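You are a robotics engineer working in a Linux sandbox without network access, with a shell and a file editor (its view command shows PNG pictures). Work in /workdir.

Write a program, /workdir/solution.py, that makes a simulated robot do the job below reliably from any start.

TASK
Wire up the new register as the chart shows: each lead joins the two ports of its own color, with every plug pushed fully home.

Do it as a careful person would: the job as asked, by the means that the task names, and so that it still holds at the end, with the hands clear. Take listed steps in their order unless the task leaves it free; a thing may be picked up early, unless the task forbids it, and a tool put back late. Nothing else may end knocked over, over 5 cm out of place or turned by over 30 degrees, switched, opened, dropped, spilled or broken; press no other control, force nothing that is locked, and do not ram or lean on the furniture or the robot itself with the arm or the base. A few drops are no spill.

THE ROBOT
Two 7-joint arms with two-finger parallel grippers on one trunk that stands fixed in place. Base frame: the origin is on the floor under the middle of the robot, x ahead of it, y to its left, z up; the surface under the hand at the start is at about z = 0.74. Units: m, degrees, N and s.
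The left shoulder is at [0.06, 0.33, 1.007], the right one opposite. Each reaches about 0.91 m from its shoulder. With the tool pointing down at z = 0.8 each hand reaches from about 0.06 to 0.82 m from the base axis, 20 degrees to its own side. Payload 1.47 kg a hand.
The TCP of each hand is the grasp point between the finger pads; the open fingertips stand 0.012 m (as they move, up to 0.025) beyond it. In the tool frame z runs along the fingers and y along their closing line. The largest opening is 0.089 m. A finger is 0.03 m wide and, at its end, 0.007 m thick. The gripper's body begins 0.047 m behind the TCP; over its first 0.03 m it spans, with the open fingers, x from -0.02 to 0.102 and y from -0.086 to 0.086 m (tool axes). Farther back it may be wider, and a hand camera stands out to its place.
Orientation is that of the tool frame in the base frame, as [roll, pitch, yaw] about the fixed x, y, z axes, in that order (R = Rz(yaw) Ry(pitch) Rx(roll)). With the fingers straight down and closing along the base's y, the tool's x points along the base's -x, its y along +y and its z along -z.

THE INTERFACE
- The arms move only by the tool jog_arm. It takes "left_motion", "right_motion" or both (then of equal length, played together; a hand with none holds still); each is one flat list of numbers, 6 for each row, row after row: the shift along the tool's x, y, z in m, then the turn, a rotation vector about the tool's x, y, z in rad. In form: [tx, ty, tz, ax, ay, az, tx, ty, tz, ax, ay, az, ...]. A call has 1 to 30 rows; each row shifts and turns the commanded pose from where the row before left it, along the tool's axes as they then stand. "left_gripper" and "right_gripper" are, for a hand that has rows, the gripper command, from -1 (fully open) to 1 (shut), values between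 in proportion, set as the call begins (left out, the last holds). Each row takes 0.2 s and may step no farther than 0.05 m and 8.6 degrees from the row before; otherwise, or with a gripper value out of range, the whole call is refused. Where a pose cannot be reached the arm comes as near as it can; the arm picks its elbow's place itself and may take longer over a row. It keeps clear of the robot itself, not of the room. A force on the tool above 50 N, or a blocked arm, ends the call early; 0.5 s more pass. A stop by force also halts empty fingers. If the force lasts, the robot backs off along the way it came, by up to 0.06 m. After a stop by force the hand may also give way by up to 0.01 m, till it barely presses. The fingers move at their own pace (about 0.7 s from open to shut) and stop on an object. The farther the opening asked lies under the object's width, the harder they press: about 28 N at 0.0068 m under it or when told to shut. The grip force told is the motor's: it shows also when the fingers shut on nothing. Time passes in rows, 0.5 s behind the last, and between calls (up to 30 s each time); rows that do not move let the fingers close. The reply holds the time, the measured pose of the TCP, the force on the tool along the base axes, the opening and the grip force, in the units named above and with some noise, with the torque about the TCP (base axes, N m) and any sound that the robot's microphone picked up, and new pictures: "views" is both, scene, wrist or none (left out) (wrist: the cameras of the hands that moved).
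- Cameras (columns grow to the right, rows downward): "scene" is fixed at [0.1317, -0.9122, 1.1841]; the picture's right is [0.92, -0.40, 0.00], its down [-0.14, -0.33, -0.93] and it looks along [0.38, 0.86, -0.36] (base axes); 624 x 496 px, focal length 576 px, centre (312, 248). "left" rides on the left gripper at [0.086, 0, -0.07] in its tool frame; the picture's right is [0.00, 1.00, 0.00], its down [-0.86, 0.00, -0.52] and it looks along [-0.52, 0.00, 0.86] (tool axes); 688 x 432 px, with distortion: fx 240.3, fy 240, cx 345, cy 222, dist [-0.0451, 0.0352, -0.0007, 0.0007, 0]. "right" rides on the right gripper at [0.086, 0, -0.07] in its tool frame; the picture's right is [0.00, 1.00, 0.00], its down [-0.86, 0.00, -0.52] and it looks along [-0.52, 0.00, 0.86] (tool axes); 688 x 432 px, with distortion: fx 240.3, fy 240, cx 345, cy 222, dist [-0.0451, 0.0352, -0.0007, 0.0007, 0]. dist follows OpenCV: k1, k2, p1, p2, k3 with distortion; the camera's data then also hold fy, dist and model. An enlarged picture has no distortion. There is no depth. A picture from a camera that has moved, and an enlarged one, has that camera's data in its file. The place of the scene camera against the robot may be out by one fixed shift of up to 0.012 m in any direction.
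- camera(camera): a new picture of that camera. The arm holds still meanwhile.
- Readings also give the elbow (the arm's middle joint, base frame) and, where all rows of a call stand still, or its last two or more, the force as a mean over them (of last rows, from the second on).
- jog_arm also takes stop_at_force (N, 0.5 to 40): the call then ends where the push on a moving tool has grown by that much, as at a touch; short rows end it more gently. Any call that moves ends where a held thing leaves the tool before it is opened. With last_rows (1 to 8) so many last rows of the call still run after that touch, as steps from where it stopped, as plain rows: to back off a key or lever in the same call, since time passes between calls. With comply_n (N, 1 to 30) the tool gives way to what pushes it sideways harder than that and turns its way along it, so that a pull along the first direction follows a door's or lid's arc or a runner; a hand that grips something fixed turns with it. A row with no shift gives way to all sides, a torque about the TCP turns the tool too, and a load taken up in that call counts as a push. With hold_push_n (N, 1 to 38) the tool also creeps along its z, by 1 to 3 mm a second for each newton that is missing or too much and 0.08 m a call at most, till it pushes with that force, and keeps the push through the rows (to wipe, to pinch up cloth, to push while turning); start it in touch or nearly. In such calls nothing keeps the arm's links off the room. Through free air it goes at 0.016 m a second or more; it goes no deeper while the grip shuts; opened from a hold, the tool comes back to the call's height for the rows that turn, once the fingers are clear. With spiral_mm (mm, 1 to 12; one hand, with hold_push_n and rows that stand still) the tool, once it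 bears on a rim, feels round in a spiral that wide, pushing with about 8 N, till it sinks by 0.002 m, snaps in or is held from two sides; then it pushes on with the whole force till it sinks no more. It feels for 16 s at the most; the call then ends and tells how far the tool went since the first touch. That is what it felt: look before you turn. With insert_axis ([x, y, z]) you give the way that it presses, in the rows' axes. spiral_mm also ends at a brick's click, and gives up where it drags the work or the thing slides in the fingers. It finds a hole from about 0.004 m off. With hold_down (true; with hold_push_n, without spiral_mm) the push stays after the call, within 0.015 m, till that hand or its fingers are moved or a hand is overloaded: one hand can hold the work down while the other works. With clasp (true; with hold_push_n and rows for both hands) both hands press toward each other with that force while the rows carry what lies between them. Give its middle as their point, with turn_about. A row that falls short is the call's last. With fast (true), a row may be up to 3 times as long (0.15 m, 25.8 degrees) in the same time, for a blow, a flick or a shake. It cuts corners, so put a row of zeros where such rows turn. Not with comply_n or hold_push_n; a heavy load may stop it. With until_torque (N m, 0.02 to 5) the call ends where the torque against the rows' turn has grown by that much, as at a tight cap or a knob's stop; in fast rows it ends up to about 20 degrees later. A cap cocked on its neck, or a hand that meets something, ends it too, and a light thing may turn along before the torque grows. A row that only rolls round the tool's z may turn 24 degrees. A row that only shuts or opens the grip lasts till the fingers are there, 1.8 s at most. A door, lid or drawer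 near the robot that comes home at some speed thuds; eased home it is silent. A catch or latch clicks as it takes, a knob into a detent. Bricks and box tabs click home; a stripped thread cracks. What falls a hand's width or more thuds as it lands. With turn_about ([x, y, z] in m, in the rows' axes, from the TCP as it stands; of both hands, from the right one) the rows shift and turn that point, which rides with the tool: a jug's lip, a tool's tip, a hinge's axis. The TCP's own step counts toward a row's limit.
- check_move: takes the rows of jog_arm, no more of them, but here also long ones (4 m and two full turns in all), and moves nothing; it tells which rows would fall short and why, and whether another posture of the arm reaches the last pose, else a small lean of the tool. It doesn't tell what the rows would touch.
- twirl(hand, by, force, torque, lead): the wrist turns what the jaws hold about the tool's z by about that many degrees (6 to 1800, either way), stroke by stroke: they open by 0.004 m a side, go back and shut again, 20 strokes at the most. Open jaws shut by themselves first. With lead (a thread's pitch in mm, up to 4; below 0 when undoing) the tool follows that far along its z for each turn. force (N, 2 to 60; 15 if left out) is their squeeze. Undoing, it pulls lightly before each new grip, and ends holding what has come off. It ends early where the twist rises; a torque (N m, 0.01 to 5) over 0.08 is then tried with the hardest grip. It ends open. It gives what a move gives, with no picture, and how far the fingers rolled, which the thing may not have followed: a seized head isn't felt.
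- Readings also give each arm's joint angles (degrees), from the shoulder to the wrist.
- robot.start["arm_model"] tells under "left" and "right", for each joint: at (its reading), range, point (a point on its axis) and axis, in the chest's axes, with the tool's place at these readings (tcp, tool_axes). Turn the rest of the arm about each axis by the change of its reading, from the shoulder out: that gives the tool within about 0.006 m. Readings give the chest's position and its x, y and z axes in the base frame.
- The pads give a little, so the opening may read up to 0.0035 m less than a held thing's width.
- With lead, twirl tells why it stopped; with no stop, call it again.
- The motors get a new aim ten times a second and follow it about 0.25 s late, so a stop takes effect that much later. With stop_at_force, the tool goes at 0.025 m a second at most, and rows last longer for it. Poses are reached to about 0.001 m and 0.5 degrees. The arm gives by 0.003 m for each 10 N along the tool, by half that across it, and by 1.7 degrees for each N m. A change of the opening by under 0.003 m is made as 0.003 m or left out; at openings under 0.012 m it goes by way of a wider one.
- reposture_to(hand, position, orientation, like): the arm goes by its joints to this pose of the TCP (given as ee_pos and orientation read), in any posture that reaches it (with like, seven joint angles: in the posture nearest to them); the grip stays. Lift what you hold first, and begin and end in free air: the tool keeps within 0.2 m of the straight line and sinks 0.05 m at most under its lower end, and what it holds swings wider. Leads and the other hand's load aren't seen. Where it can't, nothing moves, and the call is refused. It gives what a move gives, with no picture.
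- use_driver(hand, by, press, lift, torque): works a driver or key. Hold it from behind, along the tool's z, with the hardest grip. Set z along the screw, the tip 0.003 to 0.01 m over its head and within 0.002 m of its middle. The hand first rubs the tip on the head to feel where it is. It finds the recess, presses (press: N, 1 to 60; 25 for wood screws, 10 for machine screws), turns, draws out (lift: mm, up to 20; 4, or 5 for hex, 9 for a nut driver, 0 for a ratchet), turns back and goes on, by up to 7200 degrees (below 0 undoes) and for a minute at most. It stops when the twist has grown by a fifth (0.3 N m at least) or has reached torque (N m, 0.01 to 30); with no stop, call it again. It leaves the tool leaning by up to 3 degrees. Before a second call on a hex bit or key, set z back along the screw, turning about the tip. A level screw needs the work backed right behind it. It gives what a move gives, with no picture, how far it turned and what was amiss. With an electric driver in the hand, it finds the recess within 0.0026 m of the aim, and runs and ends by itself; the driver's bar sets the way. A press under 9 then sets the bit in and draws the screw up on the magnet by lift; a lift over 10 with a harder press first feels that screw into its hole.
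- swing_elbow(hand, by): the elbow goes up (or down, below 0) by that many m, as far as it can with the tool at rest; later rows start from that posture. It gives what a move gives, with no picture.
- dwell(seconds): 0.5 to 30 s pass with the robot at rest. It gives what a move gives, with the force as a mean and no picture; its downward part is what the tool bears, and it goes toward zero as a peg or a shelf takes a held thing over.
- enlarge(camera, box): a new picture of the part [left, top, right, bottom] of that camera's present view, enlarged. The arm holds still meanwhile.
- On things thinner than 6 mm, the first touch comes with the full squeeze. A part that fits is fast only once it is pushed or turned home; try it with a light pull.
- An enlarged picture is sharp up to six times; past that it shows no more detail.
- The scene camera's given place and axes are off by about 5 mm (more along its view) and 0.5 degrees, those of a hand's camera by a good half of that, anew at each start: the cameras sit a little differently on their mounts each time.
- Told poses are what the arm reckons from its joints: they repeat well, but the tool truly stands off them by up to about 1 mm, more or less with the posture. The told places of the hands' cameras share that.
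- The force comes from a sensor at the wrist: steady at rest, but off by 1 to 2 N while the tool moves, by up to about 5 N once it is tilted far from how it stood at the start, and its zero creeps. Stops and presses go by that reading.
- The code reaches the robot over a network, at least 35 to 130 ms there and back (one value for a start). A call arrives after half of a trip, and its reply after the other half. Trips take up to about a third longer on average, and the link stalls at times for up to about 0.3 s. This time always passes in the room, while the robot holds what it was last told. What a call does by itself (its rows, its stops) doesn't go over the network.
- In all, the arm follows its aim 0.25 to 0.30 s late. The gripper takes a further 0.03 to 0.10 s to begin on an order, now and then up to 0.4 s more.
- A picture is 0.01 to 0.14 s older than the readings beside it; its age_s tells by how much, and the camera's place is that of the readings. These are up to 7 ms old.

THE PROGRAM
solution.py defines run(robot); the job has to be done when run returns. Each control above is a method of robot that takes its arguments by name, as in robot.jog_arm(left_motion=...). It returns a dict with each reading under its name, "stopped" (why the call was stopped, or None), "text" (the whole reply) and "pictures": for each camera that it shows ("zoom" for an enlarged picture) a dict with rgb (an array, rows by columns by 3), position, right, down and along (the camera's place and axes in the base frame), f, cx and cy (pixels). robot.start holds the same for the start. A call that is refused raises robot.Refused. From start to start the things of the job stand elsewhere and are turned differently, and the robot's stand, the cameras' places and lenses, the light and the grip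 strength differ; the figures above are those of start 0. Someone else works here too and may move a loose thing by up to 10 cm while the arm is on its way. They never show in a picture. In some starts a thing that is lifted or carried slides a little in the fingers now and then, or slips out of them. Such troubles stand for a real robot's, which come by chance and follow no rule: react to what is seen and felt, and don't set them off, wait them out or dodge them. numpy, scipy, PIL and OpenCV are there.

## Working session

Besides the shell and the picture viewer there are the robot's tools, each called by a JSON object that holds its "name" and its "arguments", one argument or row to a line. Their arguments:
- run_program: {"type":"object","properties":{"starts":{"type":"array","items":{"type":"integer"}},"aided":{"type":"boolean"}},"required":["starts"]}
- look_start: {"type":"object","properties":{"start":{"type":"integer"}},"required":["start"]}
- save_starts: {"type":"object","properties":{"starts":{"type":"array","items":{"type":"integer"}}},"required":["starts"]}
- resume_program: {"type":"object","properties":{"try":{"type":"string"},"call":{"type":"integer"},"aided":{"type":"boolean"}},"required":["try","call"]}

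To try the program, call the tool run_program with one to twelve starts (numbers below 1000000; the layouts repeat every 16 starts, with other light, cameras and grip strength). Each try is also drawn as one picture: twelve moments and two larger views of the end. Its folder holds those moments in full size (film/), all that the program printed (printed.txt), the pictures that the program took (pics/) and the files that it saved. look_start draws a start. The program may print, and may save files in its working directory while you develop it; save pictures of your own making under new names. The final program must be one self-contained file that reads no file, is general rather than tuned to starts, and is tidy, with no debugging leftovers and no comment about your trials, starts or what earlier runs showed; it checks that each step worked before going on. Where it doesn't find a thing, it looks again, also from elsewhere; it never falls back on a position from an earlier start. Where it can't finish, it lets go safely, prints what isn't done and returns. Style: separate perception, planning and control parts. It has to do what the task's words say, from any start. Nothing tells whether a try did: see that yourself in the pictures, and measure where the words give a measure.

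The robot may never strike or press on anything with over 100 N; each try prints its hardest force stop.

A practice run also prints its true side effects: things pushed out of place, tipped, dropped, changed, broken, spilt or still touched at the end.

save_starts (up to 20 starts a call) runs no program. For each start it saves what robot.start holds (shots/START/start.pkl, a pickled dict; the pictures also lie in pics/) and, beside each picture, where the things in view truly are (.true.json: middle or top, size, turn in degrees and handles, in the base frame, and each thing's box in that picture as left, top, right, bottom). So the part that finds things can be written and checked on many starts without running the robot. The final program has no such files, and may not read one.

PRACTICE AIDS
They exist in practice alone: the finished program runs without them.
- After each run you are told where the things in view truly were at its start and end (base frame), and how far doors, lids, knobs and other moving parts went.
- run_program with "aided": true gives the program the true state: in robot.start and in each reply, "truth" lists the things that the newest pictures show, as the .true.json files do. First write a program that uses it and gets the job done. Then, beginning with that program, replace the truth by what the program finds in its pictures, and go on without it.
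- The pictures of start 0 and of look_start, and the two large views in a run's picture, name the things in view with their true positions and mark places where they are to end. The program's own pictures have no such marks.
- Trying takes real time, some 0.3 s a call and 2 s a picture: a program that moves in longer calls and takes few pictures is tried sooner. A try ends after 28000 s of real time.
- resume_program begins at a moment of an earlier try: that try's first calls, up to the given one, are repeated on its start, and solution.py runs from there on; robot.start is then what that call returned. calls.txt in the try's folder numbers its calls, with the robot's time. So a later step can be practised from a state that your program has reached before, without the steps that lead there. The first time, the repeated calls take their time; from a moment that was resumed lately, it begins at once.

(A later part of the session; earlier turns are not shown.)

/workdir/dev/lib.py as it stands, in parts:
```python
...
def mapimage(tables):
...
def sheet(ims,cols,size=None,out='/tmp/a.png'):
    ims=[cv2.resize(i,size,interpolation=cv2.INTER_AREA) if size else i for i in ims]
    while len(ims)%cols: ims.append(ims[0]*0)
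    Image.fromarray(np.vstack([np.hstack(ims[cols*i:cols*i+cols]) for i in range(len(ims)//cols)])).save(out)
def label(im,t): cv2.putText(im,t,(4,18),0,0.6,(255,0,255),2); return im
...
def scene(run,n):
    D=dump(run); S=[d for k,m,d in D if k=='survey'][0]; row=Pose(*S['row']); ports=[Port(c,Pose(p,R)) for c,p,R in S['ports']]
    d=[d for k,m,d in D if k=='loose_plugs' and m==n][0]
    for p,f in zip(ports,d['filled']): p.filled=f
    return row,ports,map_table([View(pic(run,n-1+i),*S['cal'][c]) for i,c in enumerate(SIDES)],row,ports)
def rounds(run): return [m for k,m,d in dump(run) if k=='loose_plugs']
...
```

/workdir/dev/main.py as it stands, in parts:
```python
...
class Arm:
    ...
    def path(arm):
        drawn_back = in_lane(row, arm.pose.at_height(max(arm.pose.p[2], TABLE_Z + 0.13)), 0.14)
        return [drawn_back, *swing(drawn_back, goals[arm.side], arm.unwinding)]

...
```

```bash
cd /workdir && cat src/50_control.py
```

```text
# ----------------------------------------------------------------------------
# Control: the arms
# ----------------------------------------------------------------------------

def rows_along(path):
    return [np.r_[start.local(end.p), start.turn_to(end)] for start, end in zip(path, path[1:])]


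def motions(rows):
    """The arguments for these rows of each hand, filled up to one length."""
    count = max(map(len, rows.values()))
    return {f"{side}_motion": np.vstack([*own, np.zeros((count - len(own), 6))]).ravel().tolist()
            for side, own in rows.items()}


class Arms:
    """Both arms, with the latest readings."""

    def __init__(self, robot):
        self.robot, self.readings = robot, robot.start
        self.arm = {side: Arm(self, side) for side in SIDES}

    def jog(self, rows, opening=None, **options):
        """Plays rows, given by side. Returns whether they all ran."""
        grippers = {f"{side}_gripper": max(1 - 2 * gap / FULL_OPENING, -1) for side, gap in (opening or {}).items()}
        for first in range(0, max(map(len, rows.values())), 30):
            part = {side: own[first:first + 30] for side, own in rows.items()}
            self.readings = self.robot.jog_arm(**motions(part), **grippers, **options)
            if self.readings["stopped"]:
                return False
        return True

    def follow(self, paths, opening=None, pace=1.0, **options):
        rows = {side: rows_along(subdivide([self.arm[side].pose, *path], 0.046 * pace, 8.2 * pace))
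                for side, path in paths.items()}
        return self.jog(rows, opening, **options)

    def can_follow(self, paths):
        rows = {side: rows_along([self.arm[side].pose, *path]) for side, path in paths.items()}
        try:
            return "fall short" not in self.robot.check_move(**motions(rows))["text"]
        except self.robot.Refused:
            return False


class Arm:
    """One arm, with its gripper and its camera."""

    def __init__(self, arms, side):
        self.arms, self.side = arms, side
        self.lens, self.lens_pose = View(arms.readings["pictures"][side]), self.pose
        self.mount, self.gains = np.zeros(4), np.ones(3)
        self.wrist_sense = np.sign(arms.readings["arm_model"][side]["axis"][-1][2])
        self.easy_posture = None

    def read(self, name):
        return np.array(self.arms.readings[f"{self.side}_{name}"], float)

    @property
    def pose(self):
        return Pose(self.read("ee_pos"), turn("xyz", self.read("orientation")))

    @property
    def force(self):
        return self.read("wrist_force")

    @property
    def width(self):
        return float(self.read("gripper_width"))

    @property
    def heard_snap(self):
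        return "snap" in self.arms.readings.get("heard", "")

    @property
    def unwinding(self):
        """The turn about the vertical that brings the wrist to the middle of its range."""
        return -self.wrist_sense * self.read("joint angles")[-1]

    def follow(self, path, opening=None, **options):
        return self.arms.follow({self.side: path}, None if opening is None else {self.side: opening}, **options)

    def feel_along(self, path, force):
        """Follows a path till a force of this size stops the hand and stays. Returns whether it got to the end."""
        rest, width = self.force, self.width
        poses = subdivide([self.pose, *path], 0.045, 8)[1:]
        for _ in range(4):
            if self.follow(poses, stop_at_force=force):
                return True
            gaps = [np.dot(self.pose.gap_to(pose), (1, 0.002)) for pose in poses]
            if np.linalg.norm(self.force - rest) > 0.5 * force or self.width < width - 0.002 or gaps[-1] < 0.0025:
                break
            poses = poses[min(np.argmin(gaps) + 1, len(poses) - 1):]
        return False

    def nudge(self, shift, rotation=np.zeros(3), **options):
        """Moves the arm's aim by one small step, given in the base's axes."""
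        R = self.pose.R
        return self.arms.jog({self.side: [np.r_[shift @ R, rotation @ R]]}, **options)

    def set_opening(self, opening):
        self.arms.jog({self.side: [np.zeros(6)] * 2}, {self.side: opening})

    def view(self, picture):
        return View(picture, self.mount, self.gains)

    def picture(self):
        return self.arms.robot.camera(camera=self.side)["pictures"][self.side]

    def enlarged(self, points):
        """An enlarged picture that takes in these points."""
        pixels = self.lens.project(self.lens_pose.apply(self.pose.local(points.reshape(-1, 3))))
        pixels = np.clip(pixels, 0, self.lens.rgb.shape[1::-1])
        box = np.r_[np.floor(pixels.min(0)), np.ceil(pixels.max(0))].astype(int).tolist()
        return self.arms.robot.enlarge(camera=self.side, box=box)["pictures"]["zoom"]


# ----------------------------------------------------------------------------
# Control: looking
# ----------------------------------------------------------------------------

GOOD_FIT = 0.85
WIDE_OPEN = {side: FULL_OPENING for side in SIDES}
OVERVIEWS = ((0.0, 0.0), (-0.05, -0.10), (0.02, 0.12), (-0.09, 0.04))  # shifts of the cameras: ahead and outward


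def calibrate(arms):
    """Finds each camera's colour cast and true mount from its open fingers, seen against the table."""
    round_the_fingertips = [(0.045, 0.07, 0.03), (0.045, -0.07, 0.03), (-0.025, 0.06, 0.0), (-0.025, -0.06, 0.0)]
    best_fit = dict.fromkeys(SIDES, 0.0)
    for x, y in ((0.30, 0.22), (0.24, 0.12), (0.26, 0.32), (0.22, 0.40)):
        arms.follow({side: [camera_pose((x, y * OUTWARD[side], TABLE_Z + 0.34), 0, -12)] for side in SIDES}, WIDE_OPEN)
        for side, arm in arms.arm.items():
            if best_fit[side] < GOOD_FIT:
                picture = arm.enlarged(arm.pose.apply(round_the_fingertips))
                mount, fit = camera_mount(picture, arm.pose, arm.width)
                if fit > best_fit[side]:
                    best_fit[side], arm.mount, arm.gains = fit, mount, colour_gains(picture)
        if min(best_fit.values()) >= GOOD_FIT:
            return


def survey(arms):
    """Looks at the devices' fronts from more and more places till all ports are found. Returns them and their row."""
    views, found = [], None
    for x, left, right in ((0.30, 0.22, -0.32), (0.36, 0.05, -0.48), (0.36, 0.36, -0.14), (0.26, 0.14, -0.24)):
        places = {"left": (x, left, TABLE_Z + 0.31), "right": (x, right, TABLE_Z + 0.31)}
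        arms.follow({side: [camera_pose(place, 0, 20)] for side, place in places.items()})
        views += [arm.view(arm.picture()) for arm in arms.arm.values()]
        found = find_ports(views)
        if found and len(found[0]) == 2 * len(SHAPES):
            break
    return found


def look_over_table(arms, row, ports, shift):
    """Brings both hands to their overviews, in their usual postures, and maps the table."""
    def path(arm):
        drawn_back = in_lane(row, arm.pose.at_height(max(arm.pose.p[2], TABLE_Z + 0.13)), 0.14)
        return [drawn_back, *swing(drawn_back, goals[arm.side], arm.unwinding)]

    goals = {side: overview_pose(row, side, shift) for side in SIDES}
    if not arms.follow({side: path(arm) for side, arm in arms.arm.items()}, WIDE_OPEN):
        for arm in arms.arm.values():
            get_clear(arm, row)
        arms.follow({side: path(arm) for side, arm in arms.arm.items()}, WIDE_OPEN)
    for side, arm in arms.arm.items():
        joints = arm.read("joint angles")
        distance, degrees = arm.pose.gap_to(goals[side])
        if arm.easy_posture is None:
            arm.easy_posture = joints
        if distance > 0.02 or degrees > 8 or np.abs(joints - arm.easy_posture).max() > 30:
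            orientation = Rotation.from_matrix(goals[side].R).as_euler("xyz", degrees=True)
            try:
                arms.readings = arms.robot.reposture_to(hand=side, position=goals[side].p.tolist(),
                                                        orientation=orientation.tolist(), like=arm.easy_posture.tolist())
            except arms.robot.Refused:
                arm.follow([goals[side]])
    return map_table([arm.view(arm.picture()) for arm in arms.arm.values()], row, ports)


def take_stock(arms, row, ports, overview):
    """Maps the table. A port whose plug shows neither in this overview nor in the next counts as empty again."""
    tables = look_over_table(arms, row, ports, OVERVIEWS[overview])
    doubtful = [port for port in ports if port.filled and not holds_plug(tables, port)]
    if not doubtful:
        return tables
    tables = look_over_table(arms, row, ports, OVERVIEWS[(overview + 1) % len(OVERVIEWS)])
    for port in doubtful:
        port.filled = holds_plug(tables, port)
    return look_over_table(arms, row, ports, OVERVIEWS[overview])


def look_at_grip(arm, row, ports, job):
    """The job, with its plug and its grip as the hand that hovers over them sees them."""
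    plug, grip = job.plug, job.grip
    table = TableMap(arm.view(arm.enlarged(grip.spot.apply(grid((-0.055, 0.055), (-0.05, 0.05))))), row, ports)
    if grip.is_on_cable:
        shift = piece_shift(table, plug.colour, grip.piece)
        if shift is not None:
            return replace(job, plug=replace(plug, table=table), start=job.start.moved(shift),
                           grip=replace(grip, spot=grip.spot.moved(shift), piece=grip.piece + shift))
    else:
        for seen in sorted(find_plugs([table], plug.colour, 2), key=lambda seen: seen.pose.gap_to(plug.pose)):
            if np.all(np.less(seen.pose.gap_to(plug.pose), (0.02, 25))):
                return replace(job, plug=replace(seen, on_side=plug.on_side), start=seen.pose,
                               grip=replace(grip, spot=body_grip(seen).spot))
    raise Setback("it is no longer where it lay")


def home_in(arm, row, ports, job):
    """Looks and shifts till the hand is right over the grip, and checks that the fingers have room."""
    for _ in range(3):
        aim, job = job.grip.spot, look_at_grip(arm, row, ports, job)
        grip = job.grip
        if not is_clear(row, grip.tool.moved(-0.003 * row.R[:, 0]), grip.opening):
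            break
        if abs(aim.local(grip.spot.p)[1]) > 0.007:
            arm.follow([grip.tool.moved(HOVER * Z)])
            continue
        in_the_way = obstruction(job.plug, grip)
        if in_the_way > 2 + 1.5 * grip.cost:
            break
        if in_the_way > 0.25 and not grip.is_on_cable:
            grip.rise, grip.spare = max(grip.rise, CABLE + 0.0005), 0.005 if isinstance(job, Insertion) else grip.spare
        return job
    raise Setback("there is no room for the fingers")


def look_at_port(arm, port, held):
    """Measures the port and the plug that is held before it. Returns the plug's pose in the tool's frame, or None."""
    expected = arm.pose @ held
    area = np.vstack([expected.apply(body_corners((0.024, 0.02), -0.005)), port.pose.apply([(0, 0, 0.02)])])
    view = arm.view(arm.enlarged(area))
    plug = measure_held_plug(view, port.colour, expected)
    port.pose = measure_port(view, port, SHAPES[port.colour].width) or port.pose
    return plug and arm.pose.inverse() @ plug


# ----------------------------------------------------------------------------
# Control: picking up, laying down and plugging in
# ----------------------------------------------------------------------------

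TOUCH = 4.0             # ends a descent
SNAG = 6.0              # ends a carry
TUG = 12.0              # ends a tow
RIM_PUSH = 15.0         # a plug that has not begun to slide in by then stands on the rim
HARDEST_PUSH = 40.0
AIMS = 0.001 * np.array([(0, 1.2), (0, 3), (0, -1.5), (1.3, 1.2), (-1.3, 1.2), (0, -4)])  # across and up
GIVE = np.array([0.0004, 0.00025, 0.00025])  # of the arm, in m per N: along a push and across it


def other_side(side):
    return SIDES[1 - SIDES.index(side)]


def hover(arms, row, job):
    """Brings the hand over the grip, while the other hand makes way."""
    arm, idle = arms.arm[job.side], other_side(job.side)
    path = job.approach_path(row, arm.pose)
    arms.follow({job.side: path, idle: [parking_pose(idle)]}, {job.side: job.grip.opening})
    if arm.pose.gap_to(path[-1])[0] > 0.01:
        raise Setback("the hand did not get over it")


def take_hold(arm, job):
    """Comes down, shuts the fingers and checks by their width what they hold. Returns its pose in the tool's frame."""
    grip, shape = job.grip, SHAPES[job.plug.colour]
    arm.follow([grip.tool.moved(0.035 * Z)], grip.opening)
    if not arm.feel_along([grip.tool], TOUCH) and not grip.is_on_cable:
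        arm.nudge(0.0005 * Z)
    if arm.pose.p[2] - replace(grip, rise=0).tool.p[2] > (0.002 if grip.is_on_cable else max(grip.rise, CABLE) + 0.002):
        raise Setback("a finger came down on something")
    arm.set_opening(0)
    is_exact = isinstance(job, Insertion)
    if is_exact and not shape.is_round and abs(arm.width - shape.height) < 0.001:
        raise LiesOnItsSide("the plug lies on its side")
    if grip.is_on_cable:
        is_held = 0.001 < arm.width < CABLE + 0.002
    else:
        is_held = abs(arm.width - shape.width) < 0.0006 if is_exact else arm.width > shape.height - 0.002
    if not is_held:
        raise Setback("the fingers did not get a clean hold")
    return Pose((arm.pose.inverse() @ job.start).p * (1, 0, 1), job.held.R) if is_exact else job.held


def carry(arm, row, job, held):
    width, start, end = arm.width, arm.pose, job.end_pose(held)
    if arm.feel_along(job.lifting_path(start), SNAG):
        arm.feel_along(job.carrying_path(row, arm.pose, end), TUG if isinstance(job, Tow) else SNAG)
    if arm.width < width - 0.002:
        raise Setback("it slipped out of the fingers")
    if arm.pose.gap_to(end)[0] > 0.01:
        raise Setback("it was held back on the way")


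def lay_down(arm, row):
    """Lowers what the hand holds to the table, well before the devices."""
    arm.feel_along([in_lane(row, arm.pose, 0.11)], SNAG)
    arm.feel_along([resting_on_table(arm.pose, arm.width + SPARE_OPENING, 0.005)], TOUCH)


def let_go(arm):
    """Opens the fingers, a little for a plug and more for a cable, and draws them straight off."""
    arm.set_opening(max(arm.width + SPARE_OPENING, 0.028 * (arm.width < 2 * CABLE)))
    arm.feel_along([arm.pose.moved(-0.035 * arm.pose.R[:, 2])], 2 * SNAG)


def get_clear(arm, row):
    """Rises till no cable can hang on a finger unfelt. One that does is given slack and stripped off on the table."""
    for _ in range(4):
        low, rest = in_lane(row, arm.pose), arm.force
        if arm.feel_along([low, low.at_height(TABLE_Z + 0.28)], TOUCH):
            return
        pull = unit((arm.force - rest) * (1, 1, 0) + 1e-6 * row.R[:, 0])
        low = resting_on_table(in_lane(row, low.moved(0.04 * pull)), arm.width, 0.002)
        arm.feel_along([low], 2 * SNAG)
        arm.set_opening(0.05 if arm.width < 0.04 else 0.015)


def tip_in_port(arm, port, held):
    """Where the held plug's tip is, in the port's frame, and the turn that would line the plug up."""
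    plug = arm.pose @ held
    tip = port.pose.local(plug.ahead(HALF_BODY + SHAPES[port.colour].tip).p)
    return tip, plug.R @ plug.turn_to(port.pose)


def line_up(arm, port, held):
    """Brings the tip to just before the hole in ever shorter steps, each of which takes out the last one's miss."""
    for gap in (0.007, 0.003):
        arm.follow([port.seat.ahead(-SHAPES[port.colour].tip - gap) @ held.inverse()], stop_at_force=TOUCH)


def push_home(arm, port, held):
    """Pushes step by step, giving way sideways. Returns whether the plug snapped in."""
    rest, touched = arm.force, None
    for _ in range(45):
        tip, rotation = tip_in_port(arm, port, held)
        force = (arm.force - rest) @ port.pose.R
        if touched is None and -force[0] > 2.5:
            touched = tip[0]
        if -force[0] > HARDEST_PUSH or -force[0] > RIM_PUSH and tip[0] < touched + 0.001:
            break
        if tip[0] - (touched or 0) > SHAPES[port.colour].tip + 0.005:
            break
        step = -0.7 * tip if touched is None else 0.00012 * force
        step[0] = 0.0015 if touched is None else 0.002
        arm.nudge(port.pose.R @ step, 0.5 * rotation)
        if arm.heard_snap:
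            arm.nudge(0.002 * port.pose.R[:, 0])
            unload(arm, rest)
            return True
    unload(arm, rest)
    return False


def unload(arm, rest):
    """Takes the arm's aim back till the hand hardly presses."""
    for _ in range(4):
        force = arm.force - rest
        if np.linalg.norm(force) < 4:
            return
        arm.nudge(GIVE * force)


def plug_in(arm, port, as_gripped):
    """Tries one aim after the other, as long as the plug lies straight in the fingers."""
    for across, up in AIMS:
        seen = look_at_port(arm, port, as_gripped)
        held, aim = seen or as_gripped, replace(port, pose=port.pose @ Pose(np.array([0, across, up])))
        line_up(arm, aim, held)
        if push_home(arm, aim, held):
            port.filled = True
            return
        arm.follow([port.seat.ahead(-STAND_OFF) @ held.inverse()])
        if not seen:
            break
    raise Setback("the plug did not go in")


def do_job(arms, row, ports, job):
    arm = arms.arm[job.side]
    hover(arms, row, job)
    job = home_in(arm, row, ports, job)
    try:
        held = take_hold(arm, job)
    except (Setback, arms.robot.Refused):
        let_go(arm)
        raise
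    try:
        carry(arm, row, job, held)
        if isinstance(job, Insertion):
            plug_in(arm, job.port, held)
    except (Setback, arms.robot.Refused):
        if arm.width > 0.001:
            lay_down(arm, row)
        let_go(arm)
        get_clear(arm, row)
        raise
    let_go(arm)
    if job.grip.is_on_cable:
        get_clear(arm, row)


# ----------------------------------------------------------------------------
# The whole job
# ----------------------------------------------------------------------------

MOST_ROUNDS = 45


def wire_up(arms, row, ports):
    """Plugs in lead after lead, till the pictures show a plug in every port or nothing more can be done."""
    def is_possible(job):
        idle = other_side(job.side)
        return arms.can_follow({job.side: job.whole_path(row, arms.arm[job.side].pose), idle: [parking_pose(idle)]})

    planner, fruitless = Planner(row, ports, is_possible), 0
    for _ in range(MOST_ROUNDS):
        tables = take_stock(arms, row, ports, fruitless)
        if all(port.filled for port in ports):
            return
        job = planner.choose(loose_plugs(tables, ports), tables)
        fruitless = 0 if job else fruitless + 1
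        if fruitless == len(OVERVIEWS):
            return
        if job:
            try:
                do_job(arms, row, ports, job)
                planner.note(job, None)
            except (Setback, arms.robot.Refused) as setback:
                print(f"{job.plug.colour} lead: {setback}; looking again.")
                planner.note(job, setback)


def run(robot):
    arms = Arms(robot)
    calibrate(arms)
    ports, row = survey(arms) or ([], None)
    ports = [port for port in ports if mate_of(port, ports)]
    if ports:
        wire_up(arms, row, ports)
    undone = [colour for colour in SHAPES if sum(port.filled for port in ports if port.colour == colour) < 2]
    print(f"Not done: the {', '.join(undone)} lead(s)." if undone else "All leads are plugged in.")
```

```bash
cd /workdir && sed -n 190,265p src/40_plan.py; ls /tmp/*.png | head -50; ls runs 2>/dev/null | tail; ls
```

```text
        far, turned = self.far_end(end)
        first, above = in_lane(row, lifted), end.at_height(lifted.p[2])
        out, back = swing(first, far, self.carrying_turn + turned), swing(far, in_lane(row, above), -turned)
        return [first, *out, *back, above, end]

    def key_poses(self):
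        far, turned = self.far_end(self.end_pose(self.held))
        return [(far, self.carrying_turn + turned), *super().key_poses()]


@dataclass
class Haul(PlugMove):
    """The way of a cable whose plug hangs over the table's edge: up and in, far enough to bring the plug onto the table."""

    def lifting_path(self, start):
        return [start.moved(0.008 * Z), start.moved(0.04 * Z)]

    def carrying_path(self, row, lifted, end):
        return [end.moved(HIGH_CARRY * Z), end]


def stretch(side, tool):
    """How near a pose is to the end of the arm's reach; from 1 on it is beyond it."""
    return max(0, (np.linalg.norm(tool.p - 0.25 * tool.R[:, 2] - SHOULDERS[side]) - 0.60) / 0.15)


def strain(side, tool, turned):
    """The same, for the arm's reach and the wrist's range, if the hand has turned so far from the overview."""
    wrist = abs(azimuth(tool.p - 0.25 * tool.R[:, 2] - SHOULDERS[side]) - 12 * OUTWARD[side] - turned)
    return max(stretch(side, tool), (wrist - 165) / 75)


def with_hands(row, job):
    """A job as either hand could do it, the easiest way first, but for what is plainly out of reach."""
    poses, jobs = job.key_poses(), []
    nearest = wrap(job.grip.tool.yaw - row.yaw)
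    for side, reaching in itertools.product(SIDES, (nearest, nearest - np.copysign(360, nearest))):
        effort = max(strain(side, pose, reaching + turned) for pose, turned in poses)
        if effort < 1:
            cost = effort + 10 * max(effort - 0.7, 0) + abs(reaching) / 1000
            jobs.append(replace(job, side=side, reaching_turn=reaching, cost=cost))
    if jobs and is_clear(row, poses[-1][0], job.grip.opening):
        yield from sorted(jobs, key=lambda job: job.cost)


# ----------------------------------------------------------------------------
# Planning: grips
# ----------------------------------------------------------------------------

ROLL = 52               # a plug that is laid down at this lean falls off its side
BLOCKED = 7.0           # a grip that costs this much for what lies in its way is not tried


def obstruction(plug, grip):
    """The cost of what lies where the fingers come down, and across what they are to grip."""
    table, spot = plug.table, grip.spot.at_height(TABLE_Z)
    foreign = table.others[plug.colour]
    along = np.arange(-FINGER_HALF_WIDTH, FINGER_HALF_WIDTH + 0.004, 0.002)
    beside = np.arange(grip.width / 2 + 0.002, grip.opening / 2 + FINGER_THICKNESS, 0.0015)
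    if grip.is_on_cable:
        between, in_the_way = grid(along, np.linspace(-0.5, 0.5, 6) * grip.width, CABLE), table.clutter
    else:
        between = grid(along, np.linspace(-0.3, 0.3, 4) * grip.width, plug.section[1])
        in_the_way = np.where(table.body_mask(plug.pose, plug.section, 0.002), foreign, table.clutter)
    under_fingers = table.at(in_the_way, spot.apply(grid(along, np.r_[beside, -beside], CABLE / 2)))
    across = table.at(foreign, spot.apply(between))
    overhung = table.overhung(spot.apply(grid(along, np.linspace(-1, 1, 21) * beside[-1])), plug.colour)
    return 6 * np.mean(under_fingers > 0.5) + 25 * np.mean(across > 0.5) + 25 * overhung


def body_grip(plug, **style):
    return Grip(plug.pose.ahead(-GRIP_SETBACK), SHAPES[plug.colour].width, **style)


def cable_grips(cable, index, cost):
    """The two grips at a point of a cable, wide enough for its bend there."""
/tmp/a.png
/tmp/a1.png
/tmp/a10.png
/tmp/a12.png
/tmp/a3.png
/tmp/a4.png
/tmp/b.png
/tmp/m_left_0.png
/tmp/m_left_1.png
/tmp/m_left_2.png
/tmp/m_left_3.png
/tmp/m_right_0.png
/tmp/m_right_1.png
/tmp/m_right_2.png
/tmp/m_right_3.png
/tmp/m_scene_0.png
/tmp/m_scene_1.png
/tmp/m_scene_2.png
/tmp/m_scene_3.png
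/tmp/td0.png
/tmp/td1.png
029_start36
029_start37
029_start38
029_start39
029_start41
029_start42
029_start43
029_start45
029_start46
029_start47
dev
old
pics
runs
shots
solution.py
src
start0
```

```bash
cd /workdir && cat dev/lib.py dev/ov.py dev/rs.py dev/debug.py dev/build.sh
```

```text
import glob, pickle, json, time, sys, types
_src=''.join(open(f).read() for f in sorted(glob.glob('/workdir/src/*.py')))
open('/workdir/dev/main.py','w').write(_src)
sys.path.insert(0,'/workdir/dev')
from main import *
import main
from PIL import Image
def toolpose(st,side): return Pose(np.array(st[side+'_ee_pos']),Rotation.from_euler('xyz',st[side+'_orientation'],degrees=True).as_matrix())
def loadpic(run,name):
    p=json.load(open(f'{run}/pics/{name}.json'))
    p={k:(np.array(v) if isinstance(v,list) else v) for k,v in p.items()}
    p['rgb']=np.array(Image.open(f'{run}/pics/{name}.png').convert('RGB'))
    return p
def mapimage(tables):
    ims=[]
    for t in tables:
        cells=grid(*[np.arange(n)*t.CELL for n in t.seen.shape])
        P=t.frame.apply(cells); ims.append((sample(t.view.rgb,t.view.project(P)),np.linalg.norm(P-t.view.origin,axis=2)+10*~t.view.shows(t.view.project(P)),t.masks['white']))
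    k=np.argmin([i[1] for i in ims],0)
    im=np.choose(k[...,None],[i[0] for i in ims]); w=np.choose(k,[i[2] for i in ims])
    im=np.clip(im*130/np.median(im),0,255); im[w>0.5]=(255,255,255)
    return np.ascontiguousarray(im.astype('u1'))
def drawplugs(im,t,plugs):
    for p in plugs:
        c=lambda P:(t.frame.local(P)[...,1::-1]/t.CELL).round().astype(np.int32)
        w=p.section[0]/2
        cv2.polylines(im,[c(p.pose.apply([[-.016,-w,0],[.016,-w,0],[.028,0,0],[.016,w,0],[-.016,w,0]]))],True,(0,255,255) if p.on_side else (255,0,255),1)
        if p.cable is not None:
            for q in c(p.cable): cv2.circle(im,tuple(q),1,(0,0,0),-1)
    return im
import re, os
def picnames(run):
    """my call number -> picture name"""
    ns=[int(m.group(1)) for m in re.finditer(r'#(\d+) (camera|enlarge)',open(f'/workdir/runs/{run}/log.txt').read())]
    fs=sorted((os.path.basename(f)[:-4] for f in glob.glob(f'/workdir/runs/{run}/pics/*.png') if not os.path.basename(f).startswith('000')),key=lambda n:int(n.split('_')[0]))
    return dict(zip(ns,fs))
def pic(run,n): return loadpic(f'/workdir/runs/{run}',picnames(run)[n])
def dump(run):
    D=pickle.load(open(f'/workdir/runs/{run}/dump.pkl','rb'))
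    for k,n,d in D:
        if k=='survey': d['cal']={c:(np.r_[m,0][:4],g) for c,(m,g) in d['cal'].items()}
    return D
def sheet(ims,cols,size=None,out='/tmp/a.png'):
    ims=[cv2.resize(i,size,interpolation=cv2.INTER_AREA) if size else i for i in ims]
    while len(ims)%cols: ims.append(ims[0]*0)
    Image.fromarray(np.vstack([np.hstack(ims[cols*i:cols*i+cols]) for i in range(len(ims)//cols)])).save(out)
def label(im,t): cv2.putText(im,t,(4,18),0,0.6,(255,0,255),2); return im
def overviews(run,scale=0.6):
    D=dump(run); S=[d for k,n,d in D if k=='survey'][0]; row=Pose(*S['row']); ports=[Port(c,Pose(p,R)) for c,p,R in S['ports']]
    ims=[]
    for k,n,d in D:
        if k=='loose_plugs':
            T=[TableMap(View(pic(run,n-1+i),*S['cal'][c]),row,ports) for i,c in enumerate(SIDES)]
            pl=[Plug(c,Pose(p,R),o,cable=cb) for c,p,R,o,cb in d['plugs']]
            im=np.ascontiguousarray(drawplugs(mapimage(T),T[0],pl)[::-1,::-1])
            ims.append(label(cv2.resize(im,None,fx=scale,fy=scale,interpolation=cv2.INTER_AREA),f'{run} #{n}'))
    return ims
def scene(run,n):
    D=dump(run); S=[d for k,m,d in D if k=='survey'][0]; row=Pose(*S['row']); ports=[Port(c,Pose(p,R)) for c,p,R in S['ports']]
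    d=[d for k,m,d in D if k=='loose_plugs' and m==n][0]
    for p,f in zip(ports,d['filled']): p.filled=f
    return row,ports,map_table([View(pic(run,n-1+i),*S['cal'][c]) for i,c in enumerate(SIDES)],row,ports)
def rounds(run): return [m for k,m,d in dump(run) if k=='loose_plugs']
def pl(p): return f"{p.colour}{(p.pose.p[:2]*1000).round().astype(int).tolist()}h{p.pose.yaw:.0f}{'SIDE'*p.on_side}{'HIDDEN'*p.is_hidden}"
def jb(j): return 'None' if j is None else f"{j.side} {pl(j.plug)} {'CABLE' if j.grip.is_on_cable else 'body'}{(j.grip.spot.p[:2]*1000).round()} t{j.grip.tilt:.0f}{' rev'*j.grip.is_reversed} c{j.grip.cost:.2f} -> {type(j).__name__} {(j.target.p[:2]*1000).round()}h{j.target.yaw:.0f} turns {j.reaching_turn:.0f} {j.carrying_turn:.0f} cost {j.cost:.2f}"
import sys; sys.path.insert(0,'/workdir/dev')
from lib import *
ims=[]
for a in sys.argv[3:]:
    run,*sl=a.split(':'); o=overviews(run,float(sys.argv[2]))
    ims+=o[int(sl[0]):int(sl[1])] if sl else o
sheet(ims,int(sys.argv[1]))
import sys,re,glob
for r in [g for a in sys.argv[1:] for g in sorted(glob.glob('/workdir/runs/'+a+'*'))]:
    L=open(r+'/log.txt').read().split('choose_job:')[1:]
    out=[]
    for i,b in enumerate(L):
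        h=b.split('\n')[0]
        m=re.match(r' (\w+) ([a-z]+)\[.*?(SIDE|HIDDEN)? (body|CABLE).*-> (\w+)',h)
        if not m: out.append('-'); continue
        n=len(re.findall('push_home:',b)); sb=re.search(r'do_job: SETBACK (.*)',b)
        k={'Insertion':'','Tow':'T','PlugMove':'m'}.get(m.group(5),m.group(5)[:2])+('r' if m.group(3)=='SIDE' else '')+('c' if m.group(4)=='CABLE' else '')
        s=sb.group(1) if sb else ''
        s='' if not s else '!'+next((v for kk,v in {'go in':'in','room':'room','side':'side','clean':'hold','held back':'back','slipped':'slip','came down':'down','longer':'gone','over it':'over','askew':'askew'}.items() if kk in s),s)
        out.append((f'[{i}]' if i%5==0 and i else '')+m.group(2)[0].upper()+k+(str(n) if n>1 else '')+s)
    print(r.split('/')[-1][4:].replace('start',''),' '.join(out))


# ======================= DEBUG WRAPPER (development only) =======================
import pickle, time, traceback
def LOG(*a):
    with open('log.txt', 'a') as f: print(*a, file=f)
def _r(v, n=1, k=1): return np.round(np.asarray(v, float) * k, n).tolist()
def _ps(p): return 'None' if p is None else f"{_r(p.p, 1, 1000)} {_r(Rotation.from_matrix(p.R).as_euler('xyz', degrees=True))}"
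class _Robot:
    def __init__(s, r): s.r, s.start, s.Refused, s.n, s.clock = r, r.start, r.Refused, 0, 0
    def __getattr__(s, name):
        def call(**kw):
            t0 = time.time()
            try: out = getattr(s.r, name)(**kw)
            except s.r.Refused as e:
                LOG('   REFUSED', name, e); raise
            s.n += 1; s.clock = out.get('clock', s.clock); s.truth = out.get('truth')
            opts = {k: (round(v, 3) if isinstance(v, float) else v) for k, v in kw.items() if 'motion' not in k}
            if name == 'check_move': LOG(f'   #{s.n} check', out['text'][:170].replace('\n', ' | '), f'{time.time()-t0:.1f}s')
            elif name in ('camera', 'enlarge'): LOG(f'   #{s.n} {name}', opts, [p['rgb'].shape for p in out['pictures'].values()])
            else:
                sides = [c for c in SIDES if c + '_motion' in kw or kw.get('hand') == c] or list(SIDES)
                rows = len(kw.get(sides[0] + '_motion', [])) // 6
                LOG(f'   #{s.n} t{s.clock} {name[:3]}{rows}', *(f"{c[0].upper()} {_r(out[c+'_ee_pos'],1,1000)} {_r(out[c+'_orientation'])} F{_r(out[c+'_wrist_force'])} w{out[c+'_gripper_width']*1000:.1f}" + (f" q{_r(out[c+'_joint angles'],0)}" if rows != 1 else '') for c in sides), opts or '', out.get('heard', ''), out['stopped'] or '')
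            return out
        return call
_DUMP = []
def _trace(name, show, dump=None):
    f = globals()[name]
    def g(*a, **k):
        t0 = time.process_time()
        try: out = f(*a, **k)
        except Setback as e:
            LOG(f'{name}: SETBACK {e}'); raise
        LOG(f'{name}:', show(out, *a), f'({time.process_time()-t0:.1f}s)')
        if dump: _DUMP.append(('easy' if name == 'look_over_table' else name, _R.n, dump(out, *a))); pickle.dump(_DUMP, open('dump.pkl', 'wb'))
        return out
    globals()[name] = g
def _pp(p): return (p.pose.p, p.pose.R)
def _pl(p): return f"{p.colour}{_r(p.pose.p[:2],0,1000)}h{p.pose.yaw:.0f}{'SIDE' if p.on_side else ''}{'HIDDEN' if p.is_hidden else ''}"
def _job(j): return 'None' if j is None else f"{j.side} {_pl(j.plug)} {'CABLE' if j.grip.is_on_cable else 'body'}{_r(j.grip.spot.p[:2],0,1000)} t{j.grip.tilt:.0f}{' rev' if j.grip.is_reversed else ''} c{j.grip.cost:.2f} -> {type(j).__name__} {_r(j.target.p[:2],0,1000)}h{j.target.yaw:.0f} turns {j.reaching_turn:.0f} {j.carrying_turn:.0f} cost {j.cost:.2f}"
_trace('camera_mount', lambda o, *a: (_r(o[0][:3], 1, 1000), _r(o[0][3], 2), _r(o[1], 2)))
_trace('survey', lambda o, a: None if o is None else (_ps(o[1]), [(p.colour, _r(p.pose.p[:2], 1, 1000)) for p in o[0]]),
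       lambda o, a: dict(row=(o[1].p, o[1].R), ports=[(p.colour, *_pp(p)) for p in o[0]], cal={c: (m.mount, m.gains) for c, m in a.arm.items()}))
_trace('loose_plugs', lambda o, t, ports: ' '.join(map(_pl, o)) + ' filled ' + ' '.join(f'{p.colour[0]}{int(p.filled)}{int(holds_plug(t, p))}' for p in ports if p.filled or holds_plug(t, p)),
       lambda o, t, ports: dict(filled=[p.filled for p in ports], plugs=[(p.colour, *_pp(p), p.on_side, p.cable) for p in o]))
choose_job = Planner.choose; _trace('choose_job', lambda o, *a: _job(o)); Planner.choose = choose_job
_trace('look_at_grip', lambda o, arm, row, ports, j: _pl(o.plug) + f' obs {obstruction(o.plug, o.grip):.2f} moved ' + _ps(j.grip.spot.inverse() @ o.grip.spot))
_trace('take_hold', lambda o, arm, j: f'w {arm.width} z {arm.pose.p[2]} ' + _ps(o))
_trace('measure_held_plug', lambda o, v, c, e: _ps(o and e.inverse() @ o), lambda o, v, c, e: dict(colour=c, expected=(e.p, e.R), out=o and (o.p, o.R)))
_trace('measure_port', lambda o, v, p, g: _ps(o and p.pose.inverse() @ o) + ' at ' + _ps(o), lambda o, v, p, g: dict(colour=p.colour, port=_pp(p), out=o and (o.p, o.R)))
_trace('push_home', lambda o, arm, port, held, *a: f'{o} {port.colour} tip {_r(tip_in_port(arm, port, held)[0], 1, 1000)}')
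_trace('look_over_table', lambda o, *a: '', lambda o, arms, *a: {c: m.easy_posture for c, m in arms.arm.items()})
_trace('do_job', lambda o, *a: 'OK')
_run = run
def run(robot):
    global _R
    _R = _Robot(robot)
    try: _run(_R)
    except Exception:
        LOG(traceback.format_exc()); print(traceback.format_exc()[-600:])
    print('clock', _R.clock, 'calls', _R.n)
_take_hold = take_hold
def take_hold(arm, job):
    held = _take_hold(arm, job)
    if isinstance(job, Insertion) and COLLECT:
        e = arm.pose @ held
        arm.enlarged(e.apply(body_corners((0.024, 0.02), -0.016)))
        T = [t for t in (_R.truth or []) if 'plug' in t['name'] and job.plug.colour in t['name']]
        T = sorted(T, key=lambda t: np.linalg.norm(np.array(t['centre']) - e.p))[:1]
        LOG('held_truth:', [(t['centre'], t['tilt'], t['foot_top_z']) for t in T])
        _DUMP.append(('held_check', _R.n, dict(side=arm.side, colour=job.plug.colour, expected=(e.p, e.R), truth=T)))
    return held
COLLECT = True
#!/bin/bash
# build.sh [clean] [extra file]
cd /workdir
if [ "$1" = clean ]; then cat src/*.py > solution.py; else cat src/*.py dev/debug.py $1 > solution.py; fi
python -c "import solution" && rm -rf __pycache__ && wc -l solution.py
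```

```bash
cd /workdir && python dev/rs.py 029 && python dev/ov.py 4 0.37 029_start37:0:24 && ls runs | tr '\n' ' ' | cut -c1-1500
```

```text
32 Y W R G G [5]W R Ymc Ymc Y!gone [10]Y!gone Y!gone Y!gone Y!gone Y!gone [15]Y!gone Y!gone Y!gone Y!gone Y!gone [20]Y!gone Y!gone Y!gone Y!gone BT [25]Bmc!down
34 Y R W G Y [5]W R G OT O!side [10]Omr O Bmc BT B2!in [15]B6!in Bmc B!hold Bmc B!room [20]B!back B!room Bmc!down B!room Bmc!down [25]B!side
36 Y W R G G [5]R Ymc!room W Ymc!room Ymc [10]Y!down Ymc!down Y!down Y Bmc [15]BT B OT!back Omc!back OT!down [20]Omc!back Omc Omc Omc OT!down [25]Omc
37 R W Y G W [5]G R Y BT6!in BT [10]Bmc B Omc OT!side Omc [15]Omc Omc OT!side Omc Omc [20]Omc Omc Omc!down Omc OT!side [25]Omc
38 Y W G R W [5]R G Y6!in Y3 OT [10]Omc O Bmc Bmc!down Bmc!back [15]Bmc!back BT!down Bmc Bmc!room Bmc!back [20]Bmc!room Bmc BT!hold BT B
39 Y W G R W [5]R Y G OT Omc!down [10]Omc!down Omc!down O6!in Omc!down O [15]BT B
41 Y W G R W [5]R Y G Omc!room Omc [10]Omc!back OT!down Omc!back BT Bmc [15]B Omc Omc!back Omc OT!down [20]OT!gone Omc OT Omc O
42 Y G R W W [5]Y R G Bmc!room Omc [10]Omc OT Omc Omc O [15]Bmc!back Bmc!back Bmc Bm BT!side [20]BT!side Bmr BT!side Bmr BT!side [25]Bmr
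43 Y W R G W [5]R Y G BT B [10]Omc!down Omc Omc OT Omc!room [15]Omc O
45 Y R W G W [5]R Y G BT!room Bmc [10]BT!side BT!side Bmr BT!side Bmr [15]BT!side Bmr BT!side Bmc Bm [20]Bm Bm BT!gone Bm OT [25]O
46 W R Y G W [5]R Y G OT Omc [10]O Bmc!room Bmc BT B!hold [15]Bmc B
47 R G Y W W [5]R G Y OT!room Bmc!back [10]BT3 B Omc Omc!back Omc!room [15]Omc!room Omc!down Omc!back Omc!down Omc!down [20]Omc!room Omc!down OT Omc!back O
002_start0 003_start0 004_start0 005_start0 006_start0 007_start0 007_start1 007_start10 007_start11 007_start13 007_start3 007_start4 007_start6 008_start0 009_start0 009_start1 009_start13 009_start3 010_start0 010_start1 010_start13 010_start3 011_start0 011_start1 011_start13 011_start3 012_start0 012_start1 012_start13 012_start3 013_start13 013_start2 013_start3 013_start5 014_start10 014_start11 014_start12 014_start14 014_start15 014_start4 014_start6 014_start7 014_start8 014_start9 015_start1 015_start3 015_start4 015_start7 016_start7 017_start7 018_start15 019_start1 019_start15 019_start3 019_start4 020_start3 021_start3 022_start3 023_start1 023_start15 023_start3 023_start4 024_start3 025_start3 026_start1 026_start11 026_start12 026_start13 026_start3 026_start4 026_start8 026_start9 027_start17 027_start19 027_start20 027_start24 027_start25 027_start27 027_start28 027_start29 028_start4 029_start32 029_start34 029_start36 029_start37 029_start38 029_start39 029_start41 029_start42 029_start43 029_start45 029_start46 029_start47 
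```

View /tmp/a.png

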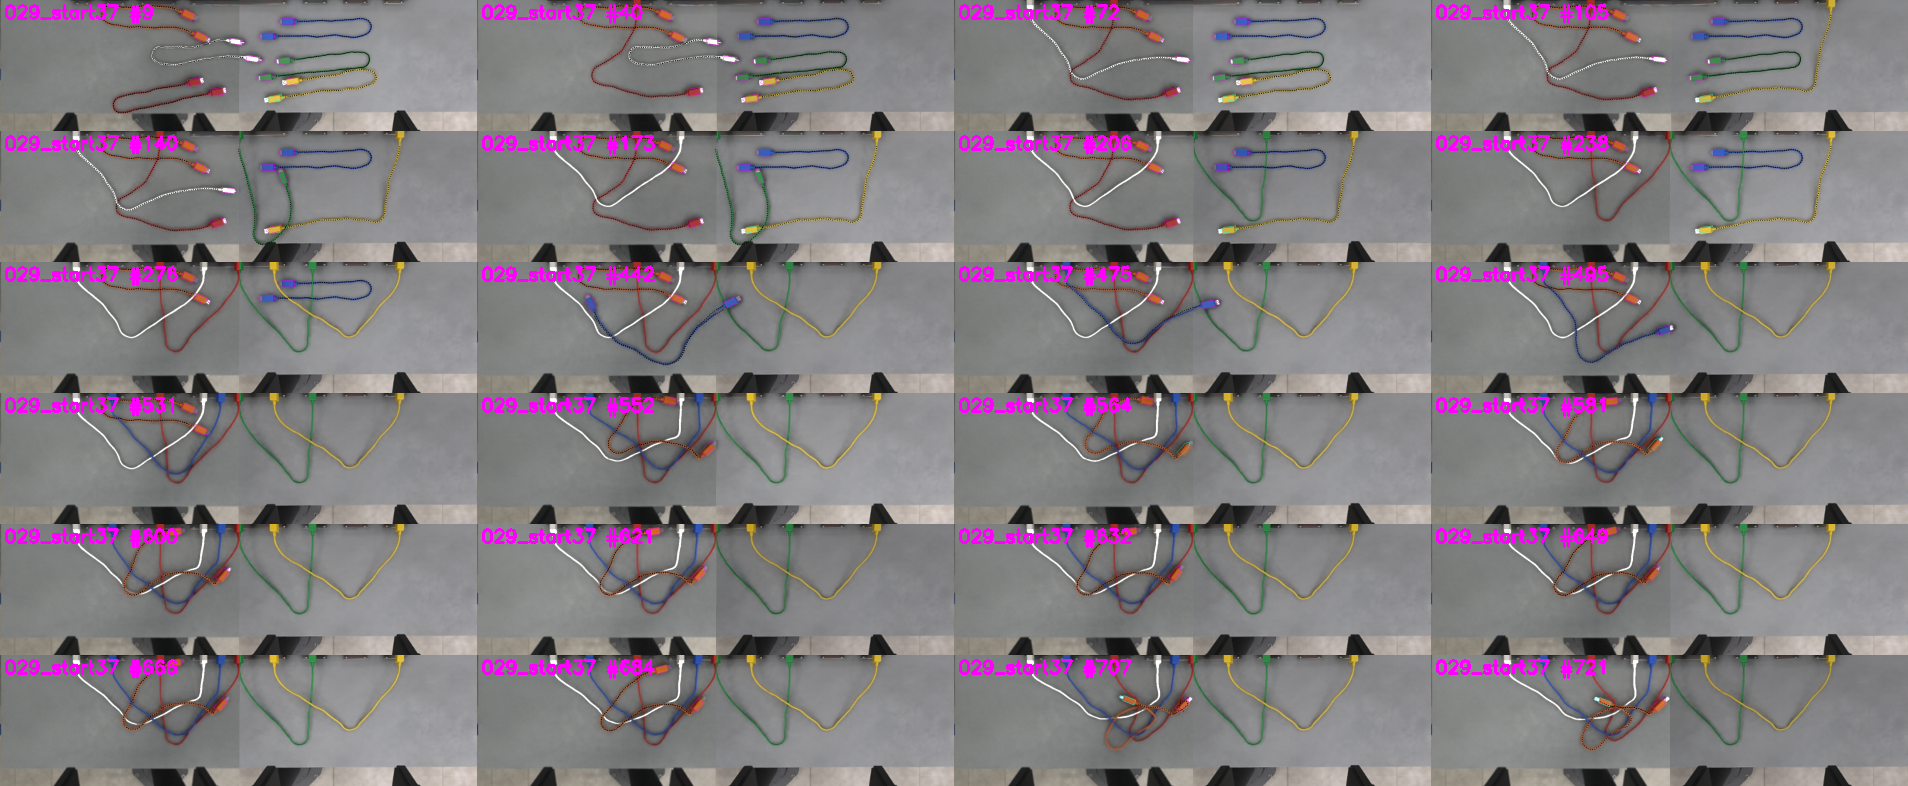

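```bash
cd /workdir && cat > /tmp/lay.py <<'E'
import sys; sys.path.insert(0,'/workdir/dev')
from lib import *
runs={0:'029_start32',1:'027_start17',2:'029_start34',3:'027_start19',4:'029_start36',5:'029_start37',6:'029_start38',7:'029_start39',8:'027_start24',9:'029_start41',10:'029_start42',11:'029_start43',12:'027_start28',13:'029_start45',14:'029_start46',15:'029_start47'}
ims=[]
for k,run in runs.items():
    n=rounds(run)[0]; row,ports,T=scene(run,n)
    im=np.ascontiguousarray(mapimage(T)[::-1,::-1])
    ims.append(label(cv2.resize(im,None,fx=0.5,fy=0.5,interpolation=cv2.INTER_AREA),f'{k} row {row.p[0]:.2f} {row.p[1]:.2f} {row.yaw:.0f}'))
sheet(ims,3)
E
python /tmp/lay.py
```

```text
(no output)
```

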